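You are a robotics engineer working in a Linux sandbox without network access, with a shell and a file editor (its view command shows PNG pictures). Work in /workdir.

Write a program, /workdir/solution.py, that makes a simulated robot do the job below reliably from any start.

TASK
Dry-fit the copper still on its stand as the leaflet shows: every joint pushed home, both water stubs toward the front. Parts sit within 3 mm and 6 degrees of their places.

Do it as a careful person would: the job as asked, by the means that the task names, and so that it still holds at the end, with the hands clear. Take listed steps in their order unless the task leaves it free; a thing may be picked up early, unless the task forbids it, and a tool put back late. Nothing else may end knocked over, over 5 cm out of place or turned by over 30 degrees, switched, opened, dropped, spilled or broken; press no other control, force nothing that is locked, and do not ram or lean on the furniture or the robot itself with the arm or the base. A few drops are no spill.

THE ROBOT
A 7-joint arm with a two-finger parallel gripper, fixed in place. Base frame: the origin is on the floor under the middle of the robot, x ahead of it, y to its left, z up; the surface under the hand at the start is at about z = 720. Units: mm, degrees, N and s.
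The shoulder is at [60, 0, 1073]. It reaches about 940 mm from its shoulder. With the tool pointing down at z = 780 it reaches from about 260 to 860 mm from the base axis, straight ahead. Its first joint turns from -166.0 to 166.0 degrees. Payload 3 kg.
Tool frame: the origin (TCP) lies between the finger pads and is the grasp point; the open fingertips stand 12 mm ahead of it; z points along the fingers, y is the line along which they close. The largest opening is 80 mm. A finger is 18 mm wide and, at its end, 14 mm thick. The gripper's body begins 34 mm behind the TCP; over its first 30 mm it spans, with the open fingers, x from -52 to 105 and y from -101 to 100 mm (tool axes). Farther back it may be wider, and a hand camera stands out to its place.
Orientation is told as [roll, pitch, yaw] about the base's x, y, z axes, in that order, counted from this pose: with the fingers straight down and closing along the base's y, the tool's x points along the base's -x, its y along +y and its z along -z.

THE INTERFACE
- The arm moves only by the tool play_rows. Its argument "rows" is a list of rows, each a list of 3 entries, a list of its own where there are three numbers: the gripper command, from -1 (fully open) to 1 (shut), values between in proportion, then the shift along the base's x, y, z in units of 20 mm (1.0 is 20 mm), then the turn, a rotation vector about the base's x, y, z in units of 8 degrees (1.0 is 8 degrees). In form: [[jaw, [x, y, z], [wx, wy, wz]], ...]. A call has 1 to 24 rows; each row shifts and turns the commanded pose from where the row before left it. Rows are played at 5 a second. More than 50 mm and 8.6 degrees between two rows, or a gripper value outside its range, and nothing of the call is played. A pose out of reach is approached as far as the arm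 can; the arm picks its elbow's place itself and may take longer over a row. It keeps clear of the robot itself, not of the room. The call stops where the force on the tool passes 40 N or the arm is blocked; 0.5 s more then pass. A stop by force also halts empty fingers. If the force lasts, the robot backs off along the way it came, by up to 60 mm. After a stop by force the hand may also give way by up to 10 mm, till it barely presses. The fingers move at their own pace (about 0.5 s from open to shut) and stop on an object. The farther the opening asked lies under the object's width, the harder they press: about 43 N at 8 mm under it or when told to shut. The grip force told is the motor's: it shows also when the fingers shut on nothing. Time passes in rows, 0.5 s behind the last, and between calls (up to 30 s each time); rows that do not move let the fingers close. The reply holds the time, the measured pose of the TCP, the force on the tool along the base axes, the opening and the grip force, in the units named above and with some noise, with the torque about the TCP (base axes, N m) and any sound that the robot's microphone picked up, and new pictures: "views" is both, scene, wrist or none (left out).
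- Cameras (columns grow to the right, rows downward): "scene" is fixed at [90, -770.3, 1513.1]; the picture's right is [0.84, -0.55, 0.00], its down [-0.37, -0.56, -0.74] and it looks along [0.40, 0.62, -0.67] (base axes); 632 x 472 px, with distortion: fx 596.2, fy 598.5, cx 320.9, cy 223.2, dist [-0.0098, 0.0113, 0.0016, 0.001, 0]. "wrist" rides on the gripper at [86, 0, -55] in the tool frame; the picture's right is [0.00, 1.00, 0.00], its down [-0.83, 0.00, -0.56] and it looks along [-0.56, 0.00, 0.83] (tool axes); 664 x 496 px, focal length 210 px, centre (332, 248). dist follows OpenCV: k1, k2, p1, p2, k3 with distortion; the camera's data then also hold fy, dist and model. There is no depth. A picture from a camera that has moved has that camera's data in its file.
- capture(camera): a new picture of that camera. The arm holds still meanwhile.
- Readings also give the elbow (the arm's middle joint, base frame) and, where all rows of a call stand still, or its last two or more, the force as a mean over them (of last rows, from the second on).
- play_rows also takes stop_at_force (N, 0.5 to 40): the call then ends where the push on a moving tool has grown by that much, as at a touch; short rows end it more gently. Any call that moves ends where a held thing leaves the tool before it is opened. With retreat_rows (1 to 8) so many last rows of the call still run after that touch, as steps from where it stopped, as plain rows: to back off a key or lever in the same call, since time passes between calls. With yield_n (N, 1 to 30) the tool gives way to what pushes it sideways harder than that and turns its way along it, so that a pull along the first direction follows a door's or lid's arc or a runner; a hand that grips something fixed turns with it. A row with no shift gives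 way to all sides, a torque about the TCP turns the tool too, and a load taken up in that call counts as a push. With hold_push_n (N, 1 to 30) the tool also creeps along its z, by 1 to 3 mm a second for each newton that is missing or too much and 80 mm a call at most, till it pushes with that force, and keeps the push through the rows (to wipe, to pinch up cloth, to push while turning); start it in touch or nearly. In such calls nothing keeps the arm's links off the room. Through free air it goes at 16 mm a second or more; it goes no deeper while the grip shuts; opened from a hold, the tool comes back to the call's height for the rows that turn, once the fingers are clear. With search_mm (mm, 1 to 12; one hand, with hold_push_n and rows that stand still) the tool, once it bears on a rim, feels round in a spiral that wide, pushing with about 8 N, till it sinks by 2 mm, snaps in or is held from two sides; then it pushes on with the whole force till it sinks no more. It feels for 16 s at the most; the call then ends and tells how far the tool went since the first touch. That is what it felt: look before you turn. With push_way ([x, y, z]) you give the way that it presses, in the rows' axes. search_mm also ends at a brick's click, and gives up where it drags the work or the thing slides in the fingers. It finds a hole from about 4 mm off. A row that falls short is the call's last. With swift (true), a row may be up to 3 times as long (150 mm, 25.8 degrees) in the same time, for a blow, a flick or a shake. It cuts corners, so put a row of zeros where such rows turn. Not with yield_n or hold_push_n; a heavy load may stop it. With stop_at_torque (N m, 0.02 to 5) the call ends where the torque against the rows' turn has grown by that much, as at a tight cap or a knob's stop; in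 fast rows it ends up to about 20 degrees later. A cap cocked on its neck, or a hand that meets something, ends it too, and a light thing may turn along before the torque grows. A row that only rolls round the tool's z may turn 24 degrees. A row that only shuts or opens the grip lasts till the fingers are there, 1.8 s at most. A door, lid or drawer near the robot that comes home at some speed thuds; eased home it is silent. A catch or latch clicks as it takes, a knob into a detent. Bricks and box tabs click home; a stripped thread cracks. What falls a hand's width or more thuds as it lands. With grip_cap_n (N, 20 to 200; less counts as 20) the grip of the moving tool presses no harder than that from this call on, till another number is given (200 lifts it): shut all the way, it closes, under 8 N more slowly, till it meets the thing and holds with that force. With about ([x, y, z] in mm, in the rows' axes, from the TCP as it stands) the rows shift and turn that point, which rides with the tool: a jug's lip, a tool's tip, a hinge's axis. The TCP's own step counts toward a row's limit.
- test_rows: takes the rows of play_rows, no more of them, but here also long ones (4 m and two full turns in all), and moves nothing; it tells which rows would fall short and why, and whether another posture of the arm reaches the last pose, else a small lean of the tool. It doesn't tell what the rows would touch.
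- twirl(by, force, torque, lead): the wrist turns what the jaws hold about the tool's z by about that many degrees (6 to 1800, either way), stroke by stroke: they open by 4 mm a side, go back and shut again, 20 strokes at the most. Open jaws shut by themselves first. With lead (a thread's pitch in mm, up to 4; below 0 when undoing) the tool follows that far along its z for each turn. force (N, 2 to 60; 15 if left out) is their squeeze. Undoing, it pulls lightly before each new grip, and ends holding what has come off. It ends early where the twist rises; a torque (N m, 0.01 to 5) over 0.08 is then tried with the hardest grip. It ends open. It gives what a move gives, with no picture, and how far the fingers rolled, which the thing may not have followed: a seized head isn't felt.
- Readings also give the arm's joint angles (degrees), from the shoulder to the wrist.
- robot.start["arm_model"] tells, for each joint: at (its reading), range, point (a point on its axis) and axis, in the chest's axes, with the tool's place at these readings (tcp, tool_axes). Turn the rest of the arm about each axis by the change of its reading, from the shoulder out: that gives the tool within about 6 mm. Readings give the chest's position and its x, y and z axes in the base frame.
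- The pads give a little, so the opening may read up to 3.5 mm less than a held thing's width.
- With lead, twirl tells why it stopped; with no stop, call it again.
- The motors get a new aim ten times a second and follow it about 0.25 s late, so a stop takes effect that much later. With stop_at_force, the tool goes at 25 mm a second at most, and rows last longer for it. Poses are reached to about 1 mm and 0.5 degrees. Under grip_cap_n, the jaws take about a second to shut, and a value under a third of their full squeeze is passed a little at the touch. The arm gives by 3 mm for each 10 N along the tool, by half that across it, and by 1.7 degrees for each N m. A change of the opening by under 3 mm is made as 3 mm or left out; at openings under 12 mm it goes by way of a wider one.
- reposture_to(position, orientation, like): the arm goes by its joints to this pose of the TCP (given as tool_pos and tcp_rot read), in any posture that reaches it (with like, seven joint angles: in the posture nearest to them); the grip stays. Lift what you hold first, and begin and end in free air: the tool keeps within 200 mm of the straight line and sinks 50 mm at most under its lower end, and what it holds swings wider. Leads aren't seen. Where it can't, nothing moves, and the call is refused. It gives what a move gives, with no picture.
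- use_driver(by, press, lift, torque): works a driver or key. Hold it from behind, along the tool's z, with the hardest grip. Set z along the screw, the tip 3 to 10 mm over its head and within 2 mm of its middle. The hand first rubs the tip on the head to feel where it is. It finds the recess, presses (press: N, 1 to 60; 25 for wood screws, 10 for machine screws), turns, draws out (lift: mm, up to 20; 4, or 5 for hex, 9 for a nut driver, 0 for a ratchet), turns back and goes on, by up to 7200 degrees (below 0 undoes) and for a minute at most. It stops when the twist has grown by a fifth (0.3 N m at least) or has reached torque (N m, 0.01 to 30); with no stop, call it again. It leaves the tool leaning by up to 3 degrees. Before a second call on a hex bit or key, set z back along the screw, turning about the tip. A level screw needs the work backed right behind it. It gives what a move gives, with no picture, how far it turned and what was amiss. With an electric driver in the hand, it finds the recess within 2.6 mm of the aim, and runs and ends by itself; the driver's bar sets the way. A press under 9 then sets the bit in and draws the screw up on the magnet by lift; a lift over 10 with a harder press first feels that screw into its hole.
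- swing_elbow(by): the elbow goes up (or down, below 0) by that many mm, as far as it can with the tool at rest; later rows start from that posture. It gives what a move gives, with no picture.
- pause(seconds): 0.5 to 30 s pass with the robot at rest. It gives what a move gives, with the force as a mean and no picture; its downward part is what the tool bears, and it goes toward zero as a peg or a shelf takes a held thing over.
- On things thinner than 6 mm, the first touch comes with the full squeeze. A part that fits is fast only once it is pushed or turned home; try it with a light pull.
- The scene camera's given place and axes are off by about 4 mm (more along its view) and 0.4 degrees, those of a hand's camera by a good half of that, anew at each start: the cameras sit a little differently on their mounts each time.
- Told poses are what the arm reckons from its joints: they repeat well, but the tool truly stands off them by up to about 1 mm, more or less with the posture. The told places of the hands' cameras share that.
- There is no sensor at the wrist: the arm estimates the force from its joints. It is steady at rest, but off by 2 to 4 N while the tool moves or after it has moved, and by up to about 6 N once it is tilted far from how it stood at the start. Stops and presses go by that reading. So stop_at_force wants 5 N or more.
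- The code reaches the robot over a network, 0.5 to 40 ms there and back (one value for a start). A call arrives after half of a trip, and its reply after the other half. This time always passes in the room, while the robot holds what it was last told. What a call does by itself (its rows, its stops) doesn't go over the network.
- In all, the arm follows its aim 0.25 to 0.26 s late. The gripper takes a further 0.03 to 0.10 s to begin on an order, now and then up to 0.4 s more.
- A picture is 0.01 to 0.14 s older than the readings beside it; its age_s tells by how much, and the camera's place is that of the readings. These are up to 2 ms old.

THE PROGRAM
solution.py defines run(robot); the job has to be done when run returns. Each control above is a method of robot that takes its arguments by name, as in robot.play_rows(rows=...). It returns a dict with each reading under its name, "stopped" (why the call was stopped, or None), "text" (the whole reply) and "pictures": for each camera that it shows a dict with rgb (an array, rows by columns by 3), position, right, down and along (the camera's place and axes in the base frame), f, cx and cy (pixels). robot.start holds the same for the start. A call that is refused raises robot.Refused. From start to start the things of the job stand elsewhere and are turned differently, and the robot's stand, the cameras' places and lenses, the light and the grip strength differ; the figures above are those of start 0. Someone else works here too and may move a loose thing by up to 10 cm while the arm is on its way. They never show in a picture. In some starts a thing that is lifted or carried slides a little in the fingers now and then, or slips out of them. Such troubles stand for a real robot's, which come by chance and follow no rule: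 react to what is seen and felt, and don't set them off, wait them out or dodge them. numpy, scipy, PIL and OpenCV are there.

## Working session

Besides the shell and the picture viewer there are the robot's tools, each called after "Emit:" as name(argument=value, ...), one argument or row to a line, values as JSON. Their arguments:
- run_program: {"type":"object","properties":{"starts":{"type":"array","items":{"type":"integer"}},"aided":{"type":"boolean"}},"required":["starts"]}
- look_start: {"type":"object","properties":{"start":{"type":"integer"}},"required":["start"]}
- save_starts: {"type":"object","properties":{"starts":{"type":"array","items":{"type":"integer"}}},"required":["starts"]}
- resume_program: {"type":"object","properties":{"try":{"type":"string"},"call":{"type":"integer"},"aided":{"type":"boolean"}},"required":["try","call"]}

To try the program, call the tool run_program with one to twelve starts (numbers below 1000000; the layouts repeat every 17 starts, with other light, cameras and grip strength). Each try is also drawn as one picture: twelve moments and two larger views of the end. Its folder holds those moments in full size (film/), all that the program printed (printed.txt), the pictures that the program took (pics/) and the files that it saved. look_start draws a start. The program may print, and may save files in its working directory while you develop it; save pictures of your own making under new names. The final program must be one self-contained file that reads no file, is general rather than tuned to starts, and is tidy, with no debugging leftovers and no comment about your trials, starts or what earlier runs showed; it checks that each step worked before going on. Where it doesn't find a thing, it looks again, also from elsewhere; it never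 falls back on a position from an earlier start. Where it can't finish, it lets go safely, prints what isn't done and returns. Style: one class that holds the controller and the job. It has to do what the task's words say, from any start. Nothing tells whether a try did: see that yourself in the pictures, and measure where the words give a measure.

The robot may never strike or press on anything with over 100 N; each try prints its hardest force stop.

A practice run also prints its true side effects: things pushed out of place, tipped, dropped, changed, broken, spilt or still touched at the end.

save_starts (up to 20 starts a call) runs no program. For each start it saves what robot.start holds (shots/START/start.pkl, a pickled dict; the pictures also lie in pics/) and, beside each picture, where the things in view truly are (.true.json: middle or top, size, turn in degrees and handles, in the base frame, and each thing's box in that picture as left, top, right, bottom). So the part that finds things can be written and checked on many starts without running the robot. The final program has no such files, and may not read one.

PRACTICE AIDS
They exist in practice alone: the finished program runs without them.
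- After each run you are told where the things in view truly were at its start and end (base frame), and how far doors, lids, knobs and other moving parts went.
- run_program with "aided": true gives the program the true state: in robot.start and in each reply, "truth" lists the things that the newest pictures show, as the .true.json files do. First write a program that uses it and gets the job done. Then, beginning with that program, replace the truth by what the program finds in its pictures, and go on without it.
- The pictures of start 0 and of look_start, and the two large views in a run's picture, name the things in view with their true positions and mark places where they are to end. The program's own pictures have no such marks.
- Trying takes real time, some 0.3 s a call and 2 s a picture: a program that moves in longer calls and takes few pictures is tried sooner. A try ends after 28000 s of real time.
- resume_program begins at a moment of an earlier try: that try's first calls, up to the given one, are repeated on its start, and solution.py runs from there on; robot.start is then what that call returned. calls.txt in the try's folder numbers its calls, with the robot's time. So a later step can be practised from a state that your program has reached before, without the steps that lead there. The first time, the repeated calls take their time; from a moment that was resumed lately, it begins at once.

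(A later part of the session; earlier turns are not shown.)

```bash
cd /workdir; wc -l dev/src/*.py; ls; ls dev
```

```text
  271 dev/src/00_head.py
  304 dev/src/10_arm.py
  236 dev/src/20_see.py
   73 dev/src/30_kit.py
  168 dev/src/35_parts.py
  156 dev/src/40_plan.py
  325 dev/src/50_handle.py
  289 dev/src/60_job.py
 1822 total
__pycache__
dev
pics
runs
shots
solution.py
start0
base.py
build.sh
cache
cal0.pkl
cam.py
dims.py
ev_find.py
ev_plan.py
fit0.py
kin.py
leaflet.png
mk.py
odd.sh
src
still.py
t_survey.py
tail.py
undef.py
util.py
```

```bash
cd /workdir; cat dev/src/00_head.py dev/src/10_arm.py
```

```text
"""Dry-fits the copper table still on its stand, in the order of the leaflet.

The wrist camera is calibrated on the stand, and every part is found and measured by fitting its
outline to the pictures. Grasps and paths are planned against a model of the arm and the table.
Lengths are in mm, angles in degrees; a pose is a 4 x 4 matrix in the robot's base frame.
"""
from collections import Counter
from itertools import product
from types import SimpleNamespace as Record
from warnings import catch_warnings, simplefilter

import cv2
import numpy as np
from numpy.linalg import inv, norm
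from scipy.spatial import cKDTree
from scipy.spatial.transform import Rotation

X, Y, Z = np.eye(3)


def shift(vector):
    """The pose that only shifts."""
    pose = np.eye(4)
    pose[:3, 3] = vector
    return pose


def turn(axis, degrees=1.0, about=(0, 0, 0)):
    """The pose that turns by axis * degrees about a point."""
    pose = np.eye(4)
    pose[:3, :3] = Rotation.from_rotvec(np.asarray(axis, float) * degrees, degrees=True).as_matrix()
    pose[:3, 3] = about - pose[:3, :3] @ about
    return pose


def apply(pose, points):
    return np.asarray(points, float) @ pose[:3, :3].T + pose[:3, 3]


def difference(a, b):
    """The shift and the rotation vector that lead from pose a to pose b."""
    return b[:3, 3] - a[:3, 3], Rotation.from_matrix(b[:3, :3] @ a[:3, :3].T).as_rotvec(degrees=True)


def moved(pose, step, spin):
    """The pose shifted by step and turned about its own origin by the rotation vector spin."""
    return shift(step) @ turn(spin, about=pose[:3, 3]) @ pose


def between(a, b, share):
    step, spin = difference(a, b)
    return moved(a, step * share, spin * share)


def angle(a, b):
    return np.degrees(np.arctan2(norm(np.cross(a, b)), np.dot(a, b)))


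def aligning(a, b, about):
    """The least turn about a point that takes direction a to direction b."""
    axis = np.cross(a, b)
    return turn(axis / (norm(axis) + 1e-12), angle(a, b), about)


def bearing(vector):
    return np.degrees(np.arctan2(vector[1], vector[0]))


def wrap(degrees):
    return (degrees + 180) % 360 - 180


def lathe(profile, bores=(0, 0), smooth=(), frame=np.eye(4)):
    """A turned shell: its (radius, height) corners, its end bores and the corners that show no edge."""
    return Record(profile=np.array(profile, float), bores=bores, smooth=smooth, frame=frame)


def tube(radius, length, bore):
    return lathe([(radius, 0), (radius, length)], (bore, bore))


def skin(lathes, grow=0.0, spacing=5):
    """Points spread over turned shells, `grow` mm outside their surface."""
    points = []
    for shell in lathes:
        profile = shell.profile + (grow, 0)
        profile[[0, -1], 1] += -grow, grow
        for a, b in zip(profile, profile[1:]):
            for radius, height in np.linspace(a, b, int(norm(b - a) / spacing) + 2):
                around = np.linspace(0, 2 * np.pi, 4 * int(1.6 * radius / spacing + 2), endpoint=False)
                ring = np.c_[radius * np.cos(around), radius * np.sin(around), 0 * around + height]
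                points.append(apply(shell.frame, ring))
    return np.vstack(points)


def shape(*lathes, boxes=()):
    """A body made of turned shells and boxes."""
    return Record(lathes=lathes, boxes=np.array(boxes, float).reshape(-1, 2, 3), points=skin(lathes))


# The parts, each with its origin in the middle of its foot.
ALONG_X = turn(Y, 90)
BRANCH = shift((0, 0, 29)) @ ALONG_X
SHAPES = {
    "boiler": shape(lathe([(59.8, 0), (59.8, 85.4)], (0, 58.65))),
    "cone": shape(lathe([(61.2, 0), (61.2, 9.3), (57, 9.3), (30.2, 45.9), (26.2, 46), (26.2, 58.5)],
                        (60, 24.75), smooth=(4,))),
    "collar": shape(tube(28.6, 26.6, 27.35)),
    "cap": shape(lathe([(26, 0), (26, 11), (30, 11.1), (30, 12.3), (22.5, 12.3), (22.5, 27.3)],
                       (24.8, 21.3), smooth=(1, 2, 4))),
    "column": shape(tube(20.5, 80.3, 19.2)),
    "reducer": shape(lathe([(22.15, 0), (22.15, 31.4), (10.7, 49), (9.05, 50.7), (9.05, 68)],
                           (20.8, 7.75), smooth=(2,))),
    "stub": shape(tube(7.9, 46, 6.9)),
    "pipe": shape(tube(7.85, 273.9, 6.9)),
    "jacket": shape(tube(11, 120, 10.15)),
    "tee": shape(lathe([(12.35, 0), (12.35, 40), (8.95, 44), (8.95, 57.7)], (11.15, 7.95), smooth=(1, 2)),
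                 lathe([(8.95, 11), (8.95, 26.7)], (0, 7.9), smooth=(0,), frame=BRANCH)),
    "swan neck": shape(
        lathe([(9, -66), (9, -50), (7.8, -49.9), (7.8, 49.9), (9, 50), (9, 66)], smooth=(0, 2, 3, 5),
              frame=shift((0, 0, 27.1)) @ ALONG_X),
        *[lathe([(9.1, 0), (9.1, 16)], (7.9, 0), smooth=(1,), frame=shift((x, 0, 0))) for x in (-75, 75)],
        *[lathe([(8, -8), (8, 8)], smooth=(0, 1), frame=shift((73 * side, 0, 24.5)) @ turn(Y, -45 * side))
          for side in (-1, 1)]),
}

PIPE_TOP = shape(lathe([(7.85, 220), (7.85, 273.9)], (0, 6.9), smooth=(0,)))

KIT = ("boiler", "cone", "collar", "cap", "column", "reducer", "stub", "pipe", "tee", "stub", "jacket", "tee", "stub",
       "swan neck")
SEARCH_ORDER = ("boiler", "cone", "swan neck", "cap", "reducer", "collar", "column", "pipe", "jacket", "stub", "tee")
FOUND, SURE = 1.15, 1.55  # scores of a part in the overview
CLOSE_BLURS = (5, 3, 1.6, 0.9, 0.6)  # pixels, from the first round of a fit to the last
GONE, SEEN = 0.25, 0.36  # shares of an outline that the pictures confirm

# How each part can rest, and the steps in which it is tried turned about the vertical.
UPRIGHT, LYING, UPSIDE_DOWN = np.eye(4), turn(X, 90), turn(X, 180)
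RESTS = {
    "boiler": [(UPRIGHT, [0]), (turn(X, 9), range(0, 360, 45)), (LYING, range(0, 360, 20))],
    "cone": [(UPRIGHT, [0]), (turn(X, 9), range(0, 360, 45))],
    "collar": [(UPRIGHT, [0]), (LYING, range(0, 180, 15))],
    "cap": [(UPRIGHT, [0]), (UPSIDE_DOWN, [0]), (turn(X, 70), range(0, 360, 20)), (turn(X, 116), range(0, 360, 20))],
    "column": [(UPRIGHT, [0]), (LYING, range(0, 180, 10))],
    "reducer": [(UPRIGHT, [0]), (LYING, range(0, 360, 15))],
    "stub": [(UPRIGHT, [0]), (LYING, range(0, 180, 15))],
    "pipe": [(UPRIGHT, [0]), (LYING, range(0, 180, 3))],
    "jacket": [(UPRIGHT, [0]), (LYING, range(0, 180, 6))],
    "tee": [(UPRIGHT, range(0, 360, 20)), (UPSIDE_DOWN, range(0, 360, 20))] + [
        (LYING @ turn(Z, roll), range(0, 360, 15)) for roll in (-10, 35, 70, 110, 145, 190)],
    "swan neck": [(UPRIGHT, range(0, 180, 5)), (turn(Y, 4.6), range(0, 360, 5)), (LYING, range(0, 360, 5))],
}
KEYED = ("tee", "swan neck")
REVERSIBLE = ("collar", "column", "stub", "pipe", "jacket")

# Where each part can be gripped, the best place first: a point of the part and the width there.
HOLDS = {
    "boiler": [((0, 59.2, 73), 1.2)], "cone": [((0, 0, 60), 52.4)], "collar": [((0, 0, 19), 57.2)],
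    "cap": [((0, 0, 26), 45)], "column": [((0, 0, 66), 41), ((0, 0, 55), 41)],
    "reducer": [((0, 0, 64), 18.1), ((0, 0, 22), 44.3)],
    "stub": [((0, 0, height), 15.8) for height in (38, 31, 23, 25, 21)],
    "pipe": [((0, 0, height), 15.7) for height in (260, 130, 160)],
    "jacket": [((0, 0, height), 22) for height in (95, 75, 110, 60)],
    "tee": [((0, 0, height), 24.6 if height < 40 else 17.9) for height in (33, 9, 5, 52, 56)],
    "swan neck": [((x, 0, 27.1), 15.6) for x in (0, -25, 25)],
}


def template(body, count=120):
    """Points just inside a body and points in the air round it."""
    inside, outside = skin(body.lathes, -2, 3), skin(body.lathes, 7, 4)
    outside = outside[cKDTree(body.points).query(outside)[0] > 6]
    return [np.random.default_rng(0).permutation(points)[:count] for points in (inside, outside)]


TEMPLATES = {kind: template(body) for kind, body in SHAPES.items()}
PART_CLOUDS = {kind: cKDTree(skin(body.lathes, spacing=3)) for kind, body in SHAPES.items()}
TILTS = (0, 15, 30, 45, 52, 58, 65, 72, 80, 90, 100, 108, 112, 122, 128, 135, 150, 165, 180)
ROLLS = {"swan neck": (0, -25, 25, -80, 80)}
HOVER, LIFTS = 50, {"pipe": 70, "jacket": 55}

# The kit's frame lies on the board under the middle of the stand; x runs from the boiler to the
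# condenser and y to the back.
BOILER_AT, SOCKET_AT = np.array([-55.0, 0, 0]), np.array([95.0, 0, 0])
BOARD, PLATE = ((-420, -185, -12), (420, 115, 0)), ((-140, -75, 0), (140, 75, 10))
TABLE_LEVEL, WALL_AT = -12, 430
SOCKET = shape(lathe([(14, 10), (14, 80.4)], (0, 9.05), frame=shift(SOCKET_AT)))
STAND = shape(*SOCKET.lathes, boxes=[PLATE, BOARD])
PINS = shape(*[lathe([(5, 10), (5, 14), (2, 21.5)], smooth=(0, 1), frame=shift(BOILER_AT) @ turn(Z, way) @ shift(65.4 * X))
               for way in (30, 150, 270)])
PEGS = shape(*[lathe([(radius, 0), (radius, height), (0.1, height + 0.1)], frame=shift((x, y, 0)))
               for x, y, radius, height in ((215, 70, 19, 14), (-215, -120, 20, 12), (290, -10, 10, 16), (370, -5, 6.5, 12),
                                            (210, -10, 7, 14), (295, 75, 6.5, 50), (370, 75, 9.5, 30), (-75, -140, 7, 8),
                                            (75, -140, 7, 8))])
CRADLES, CRADLE_LEVEL = np.array([(240, -100, 0), (310, -100, 0)], float), 8
CHOCKS = np.array([at + (x, side * y, z) for at in CRADLES for x, side, y, z in
                   product((-11.5, -8.5, 8.5, 11.5), (-1, 1), (11, 14, 17), (2, 5, 8, 11, 14))])
FITTINGS = np.vstack([SOCKET.points, PINS.points, PEGS.points, CHOCKS])
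SPACE_CORNER, SPACE_CELLS, CELL = np.array([-612, -300, TABLE_LEVEL]), (408, 240, 50), 3

# The leaflet's steps: the part, the earlier steps whose parts it goes onto (none: the stand), its place
# on the first of them, and how far before its seat it has to get past a rim.
TO_FRONT = turn(Z, -90)
RISER, PIPE, LOWER_TEE, LOWER_STUB, JACKET, UPPER_TEE, UPPER_STUB, SWAN_NECK = range(6, 14)
THREADED, WATER_STUBS = (LOWER_TEE, JACKET, UPPER_TEE), (LOWER_STUB, UPPER_STUB)
STEPS = [Record(name=name, kind=kind, bases=bases, place=place, gates=gates) for name, kind, bases, place, gates in (
    ("boiler", "boiler", (), shift(BOILER_AT + 10 * Z), (12,)),
    ("vapour cone", "cone", (0,), shift(77 * Z), (8.4,)),
    ("collar", "collar", (1,), shift(46 * Z), (12.5,)),
    ("cap", "cap", (2,), shift(15.2 * Z), (11.4,)),
    ("column tube", "column", (3,), shift(12 * Z), (15.3,)),
    ("reducer", "reducer", (4,), shift(52.7 * Z), (27.6,)),
    ("riser stub", "stub", (5,), shift(55.7 * Z), (12.3,)),
    ("condenser pipe", "pipe", (), shift(SOCKET_AT + 40.3 * Z), (40.1,)),
    ("lower tee", "tee", (PIPE,), shift(97.8 * Z) @ TO_FRONT @ UPSIDE_DOWN, (233.8,)),
    ("lower water stub", "stub", (LOWER_TEE,), BRANCH @ shift(15 * Z), (11.7,)),
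    ("water jacket", "jacket", (PIPE, LOWER_TEE), shift(78.8 * Z), (195.1, 19)),
    ("upper tee", "tee", (PIPE, JACKET), shift(179.8 * Z) @ TO_FRONT, (94.1, 19)),
    ("upper water stub", "stub", (UPPER_TEE,), BRANCH @ shift(15 * Z), (11.7,)),
    ("swan neck", "swan neck", (RISER, PIPE), shift((75, 0, 33)), (13,)))]
SURVEY, CHECK, ATTEMPTS = -1, len(STEPS), 14
SWAN_ENDS = np.array([-75 * X, 75 * X])
HOPS = sorted(((i + j / 2, j * 0.866) for i, j in product(range(-4, 5), repeat=2) if abs(i + j) < 5), key=norm)

# The arm: modified Denavit-Hartenberg rows (a, d, alpha, sign and offset of the reading).
LINKS = ((0, 0, 0, 1, 0), (0, 0, -90, 1, 0), (0, 316, 90, 1, 0), (82.5, 0, 90, -1, 0),
         (-82.5, 384, -90, 1, 0), (0, 0, 90, -1, 180), (88, 0, 90, 1, 0))
FLANGE = shift((0, 0, 207)) @ turn(Z, 180)
JOINT_RANGE = np.array([(-145, 145), (-85, 85), (-145, 145), (38, 166), (-145, 145), (-20, 140), (-191, 101)], float)
EASY_POSTURE = np.array([0, 0, 0, 115, 0, 65, -45.0])
ARM_BALLS = np.array([  # link, centre and radius
    (2, 0, 0, -150, 62), (2, 0, 0, -80, 62), (2, 82, 60, 0, 60), (3, 0, 0, 0, 60), (3, 0, 0, 60, 60),
    (3, -82, 70, 0, 62), (4, 0, 0, -250, 62), (4, 0, 20, -200, 60), (4, 0, 70, -150, 42), (4, 0, 85, -100, 38),
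    (4, 0, 90, -50, 40), (4, 0, 80, 0, 54), (4, 0, 35, 0, 56), (5, 0, 0, 8, 56), (5, 45, 5, 0, 52),
    (5, 88, 38, 0, 48), (5, 88, 5, 0, 48), (5, 88, -25, 0, 48)], float)
HAND_BOXES = np.array([
    ((-21, -102, -104), (21, 102, -35)), ((-53, -19, -88), (-20, 19, -46)), ((-32, -32, -112), (32, 32, -70)),
    ((-30, -92, -150), (30, 104, -104)), ((-44, -22, -165), (44, 22, -110)), ((-36, -36, -165), (36, 36, -110)),
    ((20, -9, -104), (55, 9, -78)), ((55, -9, -92), (80, 9, -66)), ((74, -14, -87), (108, 14, -52))], float)
FINGER_BOXES = np.array([((-9, 0, -9), (9, 14, 12)), ((-10, 6, -20), (10, 22, -9)), ((-11, 9, -36), (11, 27, -20))], float)
BOX_CORNERS = np.array(list(product((False, True), repeat=3)))
FINGERS_DOWN = turn(Y, 180)
CAMERA_MOUNT = shift((85.5, 0, -55)) @ turn(Y, -34.23) @ turn(Z, 90)
SIGHT_LINE = turn(Y, -57)
SLIDING = (6, 0.3, 6, 0.5, 4, 0.5)  # how far a part may shift and turn between the pads


class Setback(Exception):
    """A step did not work out."""


class StillBuilder:
    """The controller and the job."""

    def __init__(self, robot):
        self.robot = robot
        self.reading = robot.start
        self.aim = self.tool
        self.opening = 80.0
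        model = robot.start["arm_model"]
        self.shoulder = np.add(robot.start["chest position"], model["point"][0])
        self.mount = CAMERA_MOUNT
        self.kit = None
        self.parts = []
        self.fitted = {}
        self.done = set()
        self.tries = Counter()
        self.held = None
        self.tones = {}
        self.lens = self.view(robot.start["pictures"]["wrist"], robot.start)
        self.log = []  #D
        self.clutter = np.zeros((0, 3))

    # ---------------------------------------------------------------- the arm's model

    def link_frames(self, joints):
        """The frames of the seven links and of the tool, for an array of postures."""
        joints = np.atleast_2d(joints)
        frame, frames = shift(self.shoulder), []
        for reading, (a, d, alpha, sign, offset) in zip(joints.T, LINKS):
            theta, alpha = np.radians(sign * reading + offset), np.radians(alpha)
            c, s, ca, sa = np.cos(theta), np.sin(theta), np.cos(alpha), np.sin(alpha)
            step = np.zeros((len(joints), 4, 4))
            step[:, :3, 0] = np.stack([c, s * ca, s * sa], 1)
            step[:, :3, 1] = np.stack([-s, c * ca, c * sa], 1)
            step[:, :, 2:] = ((0, a), (-sa, -sa * d), (ca, ca * d), (0, 1))
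            frame = frame @ step
            frames.append(frame)
        return np.stack(frames + [frame @ FLANGE], 1)

    def tool_at(self, joints):
        return self.link_frames(joints)[0, 7]

    def solve(self, joints, pose, rounds=6, relax=0.0):
        """Leads postures to a tool pose by least joint motion; tells which of them arrive."""
        joints = np.array(joints, float, ndmin=2)
        signs = np.array([link[3] for link in LINKS])[:, None]
        half_range = np.ptp(JOINT_RANGE, axis=1) / 2
        for left in range(rounds, -1, -1):
            frames = self.link_frames(joints)
            tool, axes = frames[:, 7], frames[:, :7, :3, 2] * signs
            spin = Rotation.from_matrix(pose[:3, :3] @ tool[:, :3, :3].transpose(0, 2, 1)).as_rotvec()
            error = np.c_[(pose[:3, 3] - tool[:, :3, 3]) / 300, spin]
            if not left or (not relax and abs(error).max() < 3e-4):
                break
            levers = (tool[:, None, :3, 3] - frames[:, :7, :3, 3]) / 300
            jacobian = np.concatenate([np.cross(axes, levers), axes], 2)
            inverse = jacobian @ inv(jacobian.transpose(0, 2, 1) @ jacobian + 1e-3 * np.eye(6))
            step = np.degrees(inverse @ error[..., None])
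            if relax and left > 3:
                off = (joints - JOINT_RANGE.mean(1)) / half_range
                wish = (relax * ((EASY_POSTURE - joints) * (0.3, 1, 1, 0, 0.3, 0.3, 0) - 150 * off ** 7))[..., None]
                step += wish - inverse @ (jacobian.transpose(0, 2, 1) @ wish)
            joints += step[..., 0] / np.maximum(1, abs(step).max(1) / 25)
            if relax:
                joints = np.clip(joints, *JOINT_RANGE.T)
        inside = ((joints >= JOINT_RANGE[:, 0] - 3) & (joints <= JOINT_RANGE[:, 1] + 3)).all(1)
        return joints, inside & (norm(error, axis=1) < 4e-3)

    def postures(self, pose):
        """Different postures that reach a pose, the handiest first."""
        way = bearing(pose[:3, 3] - 200 * pose[:3, 2] - self.shoulder)
        seeds = [(way + swing, 10, -swing, 115, roll, 65, wrist)
                 for swing, roll, wrist in product((-45, 45), (-70, 0, 70), (-140, -45, 50))]
        eased, ok = self.solve(seeds + [self.joints], pose, 22, relax=0.2)
        found = list(eased[ok])
        found += list(np.compress(*self.solve(self.joints, pose, 12)[::-1], axis=0))
        if found:
            swung = [best + (swing, 0, -swing, 0, 0, 0, 0) for best in found[:1] for swing in (-50, 50)]
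            found += list(np.compress(*self.solve(swung, pose, 10)[::-1], axis=0))
        different = []
        for joints in sorted(found, key=self.awkwardness):
            if all(abs(joints - other).max() > 15 for other in different):
                different.append(joints)
        return different[:5]

    def awkwardness(self, joints):
        off = (joints - JOINT_RANGE.mean(1)) / np.ptp(JOINT_RANGE, axis=1) * 2
        return (off ** 6).sum() + (joints[2] / 90) ** 2 + abs(joints - self.joints).max() / 150

    def follow(self, joints, poses):
        """The postures that the arm passes along these poses, or None where it cannot."""
        passed = []
        for pose in poses:
            (joints,), (ok,) = self.solve(joints, pose)
            if not ok:
                return None
            passed.append(joints)
        return np.array(passed)

    @staticmethod
    def line(*corners, spacing=20):
        """Poses along straight lines through the corners."""
        poses = [corners[0]]
        for a, b in zip(corners, corners[1:]):
            step, spin = difference(a, b)
            count = int(max(norm(step), 3 * norm(spin)) / spacing) + 1
            poses += [between(a, b, (i + 1) / count) for i in range(count)]
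        return poses

    # ---------------------------------------------------------------- room to move in

    def obstacles(self, without=()):
        """Points on all that stands on the table, and on the robot's own foot."""
        foot = skin([lathe([(105, -340), (100, -200), (75, -150), (75, -40)])], spacing=12) + self.shoulder
        clouds = [foot, self.clutter] + ([] if self.kit is None else [apply(self.kit, FITTINGS)])
        clouds += [apply(part.pose, SHAPES[part.kind].points) for part in self.parts
                   if part is not self.held and not any(part is other for other in without)]
        return cKDTree(np.vstack(clouds))

    def headroom(self, points):
        """How far points are from the table, the board, the stand's plate and the wall behind."""
        if not self.parts:
            return points[..., 2] - 1020
        local = apply(inv(self.kit), points)
        slabs = self.box_distance(local.reshape(-1, 3), STAND.boxes).reshape(local.shape[:-1])
        return np.minimum.reduce([slabs, local[..., 2] - TABLE_LEVEL, WALL_AT - local[..., 1]])

    @staticmethod
    def box_distance(points, boxes):
        outside = np.maximum(boxes[:, 0] - points[:, None], points[:, None] - boxes[:, 1])
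        return (norm(np.maximum(outside, 0), axis=2) + np.minimum(outside.max(2), 0)).min(1)

    @staticmethod
    def finger_boxes(opening, shut_to=None):
        """The fingers at an opening, or the space that they sweep as they shut."""
        left = FINGER_BOXES + np.outer((opening if shut_to is None else shut_to, opening), Y / 2)
        return np.concatenate([left, np.sort(left * (1, -1, 1), axis=1)])

    def gap(self, pose, boxes, cloud, floor=True):
        """The least distance from boxes that ride on the tool to the obstacles (35 at most)."""
        points = apply(inv(pose), cloud.data)
        for axis, (low, high) in enumerate(zip(boxes.min((0, 1)), boxes.max((0, 1)))):
            points = points[(points[:, axis] > low - 35) & (points[:, axis] < high + 35)]
        least = self.box_distance(points, boxes).min(initial=35)
        if floor:
            corners = np.where(BOX_CORNERS[:, None], boxes[:, 1], boxes[:, 0])
            least = min(least, self.headroom(apply(pose, corners)).min())
        return least

    def arm_gap(self, postures, cloud):
        """The least distance from the arm's links to the obstacles, for each posture."""
        frames = self.link_frames(postures)[:, ARM_BALLS[:, 0].astype(int)]
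        centres = (frames[..., :3, :3] @ ARM_BALLS[:, 1:4, None])[..., 0] + frames[..., :3, 3]
        distance = np.minimum(cloud.query(centres, distance_upper_bound=130)[0], self.headroom(centres))
        return (distance - ARM_BALLS[:, 4]).min(1)

    def all_gap(self, joints, cloud):
        """The least distance from the arm, the hand and what it holds to the obstacles."""
        pose = self.tool_at(joints)
        least = min(self.arm_gap(joints, cloud)[0], self.gap(pose, HAND_BOXES, cloud),
                    self.gap(pose, self.finger_boxes(self.reading["width"]), cloud))
        if self.held:
            points = apply(pose @ self.held.in_hand, SHAPES[self.held.kind].points[::3])
            least = min(least, cloud.query(points, distance_upper_bound=60)[0].min(), self.headroom(points).min())
        return least

    def is_free(self, poses, margin, cloud):
        """Whether the arm can follow straight lines through these poses, clear of everything."""
        passed = self.follow(self.joints, self.line(self.tool, *poses, spacing=15))
        if passed is None:
            return False
        margin = min(margin, self.all_gap(passed[0], cloud) - 1)
        return all(self.all_gap(joints, cloud) >= margin for joints in passed[::-1])

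    def route(self, goal):
        """Postures that lead from the present one to the goal, well clear of everything."""
        cloud, start = self.obstacles(), self.joints
        ends = [(joints, self.tool_at(joints), self.all_gap(joints, cloud)) for joints in (start, goal)]

        def raised(end, height, inward):
            joints, pose, _ = end
            toward = (self.shoulder - pose[:3, 3]) * (1, 1, 0)
            pose = shift(Z * max(0, height - pose[2, 3]) + toward * inward / norm(toward)) @ pose
            (joints,), (ok,) = self.solve(joints, pose, 12)
            return joints if ok else self.solve(joints, pose, 16, relax=0.1)[0][0]

        def clear(path, margin):
            for joints in path[::2]:
                place = self.tool_at(joints)[:3, 3]
                allowed = min([margin] + [gap - 2 + 0.1 * norm(place - pose[:3, 3]) for _, pose, gap in ends])
                if self.all_gap(joints, cloud) < allowed:
                    return False
            return True

        top = max(pose[2, 3] for _, pose, _ in ends)
        tucked = np.array([0, -25, 0, 105, 0, 100, 0.0]) + (start + goal) / 2 * (1, 0, 0, 0, 0, 0, 1)
        choices = [(None, 0, False)] + [(top + up, inward, via) for via, inward, up in
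                                        product((False, True), (0, 70, 150), (0, 50, 110, 180, 260, 340))]
        for margin, (height, inward, via) in product((30, 14), choices):
            stops = [start, goal]
            if height is not None:
                stops[1:1] = [raised(ends[0], height, inward)] + [tucked] * via + [raised(ends[1], height, inward)]
            legs = [np.linspace(a, b, int(abs(b - a).max() / 1.5) + 2)[1:] for a, b in zip(stops, stops[1:])]
            if all(clear(leg, margin) for leg in legs):
                return np.vstack(legs)
        raise Setback("no clear way for the arm")

    # ---------------------------------------------------------------- motion

    @staticmethod
    def pose_of(position, angles):
        pose = shift(position)
        pose[:3, :3] = Rotation.from_euler("xyz", angles, degrees=True).as_matrix()
        return pose @ FINGERS_DOWN

    @staticmethod
    def told(pose):
        """A tool pose as the robot keeps it: position and angles in tenths."""
        with catch_warnings():
            simplefilter("ignore")
            angles = Rotation.from_matrix((pose @ FINGERS_DOWN)[:3, :3]).as_euler("xyz", degrees=True)
        return pose[:3, 3].round(1).tolist(), angles.round(1).tolist()

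    @property
    def tool(self):
        return self.pose_of(self.reading["tool_pos"], self.reading["tcp_rot"])

    @property
    def joints(self):
        return np.array(self.reading["joint angles"], float)

    def play(self, poses, rest=0, **options):
        """Moves through the poses, one a row. Tells whether the move ran to its end."""
        poses = list(poses)
        poses += [poses[-1] if poses else self.aim] * rest
        for first in range(0, len(poses), 24):
            batch = [self.pose_of(*self.told(pose)) for pose in [self.aim] + poses[first:first + 24]]
            steps = [difference(a, b) for a, b in zip(batch, batch[1:])]
            rows = [[1 - self.opening / 40, (step / 20).tolist(), (spin / 8).tolist()] for step, spin in steps]
            self.reading = self.robot.play_rows(rows=rows, **options)
            self.aim = batch[-1]
            if self.reading["stopped"]:
                self.aim = self.aim_after_stop(batch)
            if self.held and not self.is_holding():
                raise Setback(f"the {self.held.kind} slipped out of the fingers")
            if self.reading["stopped"]:
                return False
        return True

    def is_holding(self):
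        return self.reading["width"] > self.held.width / 2

    def aim_after_stop(self, batch):
        """The commanded pose after a stop: on the rows' line after a touch, else where the tool is."""
        if "row's line" not in self.reading["stopped"]:
            return self.tool
        poses = self.line(*batch, spacing=0.1)
        return min(poses, key=lambda pose: norm(pose[:3, 3] - self.reading["tool_pos"]))

    def paced(self, poses, pace):
        """Rows along a chain of poses: at most `pace` mm each, with a gentle start and end."""
        poses = [self.aim] + list(poses)
        steps = [difference(a, b) for a, b in zip(poses, poses[1:])]
        clock = np.cumsum([0] + [max(norm(step) / pace, norm(spin) / 7.5, 1e-6) for step, spin in steps])
        count = int(clock[-1] + (2 if pace > 12 and clock[-1] > 0.4 else 1))
        share = np.minimum(1, np.minimum(np.arange(1, count + 1), np.arange(count, 0, -1)) / (2 if pace > 12 else 1))
        marks = np.interp(np.cumsum(share) / share.sum() * clock[-1], clock, range(len(poses)))
        index = np.minimum(marks.astype(int), len(poses) - 2)
        return [between(poses[i], poses[i + 1], mark - i) for i, mark in zip(index, marks)]

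    def glide(self, *poses, pace=25, rest=0):
        """Moves along straight lines through free air."""
        if not self.play(self.paced(poses, pace), rest):
            raise Setback(self.reading["stopped"])

    def settle(self, pose, within=0.6):
        """Moves to a pose in free air and takes out what the arm stays off it."""
        self.glide(pose, pace=15, rest=1)
        for _ in range(3):
            step, spin = difference(self.tool, pose)
            if norm(step) < within and norm(spin) < within:
                break
            self.play([moved(self.aim, step, spin)], rest=1)
            if norm(step) > 1.3 or norm(spin) > 0.7:
                self.aim = pose

    def travel(self, goal):
        """Takes the arm to a posture."""
        path = self.route(goal)
        while len(path):
            poses = self.link_frames(path)[:, 7]
            joints, count = self.joints, 0
            for wanted, pose in zip(path, poses):
                (joints,), (ok,) = self.solve(joints, pose)
                if not ok or abs(joints - wanted).max() > 9:
                    break
                count += 1
            if count == len(path) or count >= 20:
                count = count if count == len(path) else count - 5
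                self.glide(*poses[:count], pace=32 if self.held else 45)
            else:
                count = min(len(path), count + 18)
                self.reposture(path[count - 1], poses[:count])
            path = path[count:]
        if norm(difference(self.tool, self.aim)[0]) > 3:
            self.play([], rest=3)
            pose, self.aim = self.aim, self.tool
            self.glide(pose, rest=1)

    def reposture(self, joints, poses):
        """A short stretch by the joints, where the elbow has to go another way than it would."""
        position, angles = self.told(poses[-1])
        try:
            self.reading = self.robot.reposture_to(position=position, orientation=angles, like=joints.tolist())
        except self.robot.Refused:
            self.glide(*poses)
            return
        self.aim = poses[-1]
        if self.reading["stopped"]:
            self.aim = self.tool
            raise Setback(self.reading["stopped"])

    def set_fingers(self, opening):
        self.opening = float(np.clip(opening, 0, 80))
        self.play([], rest=1)
```

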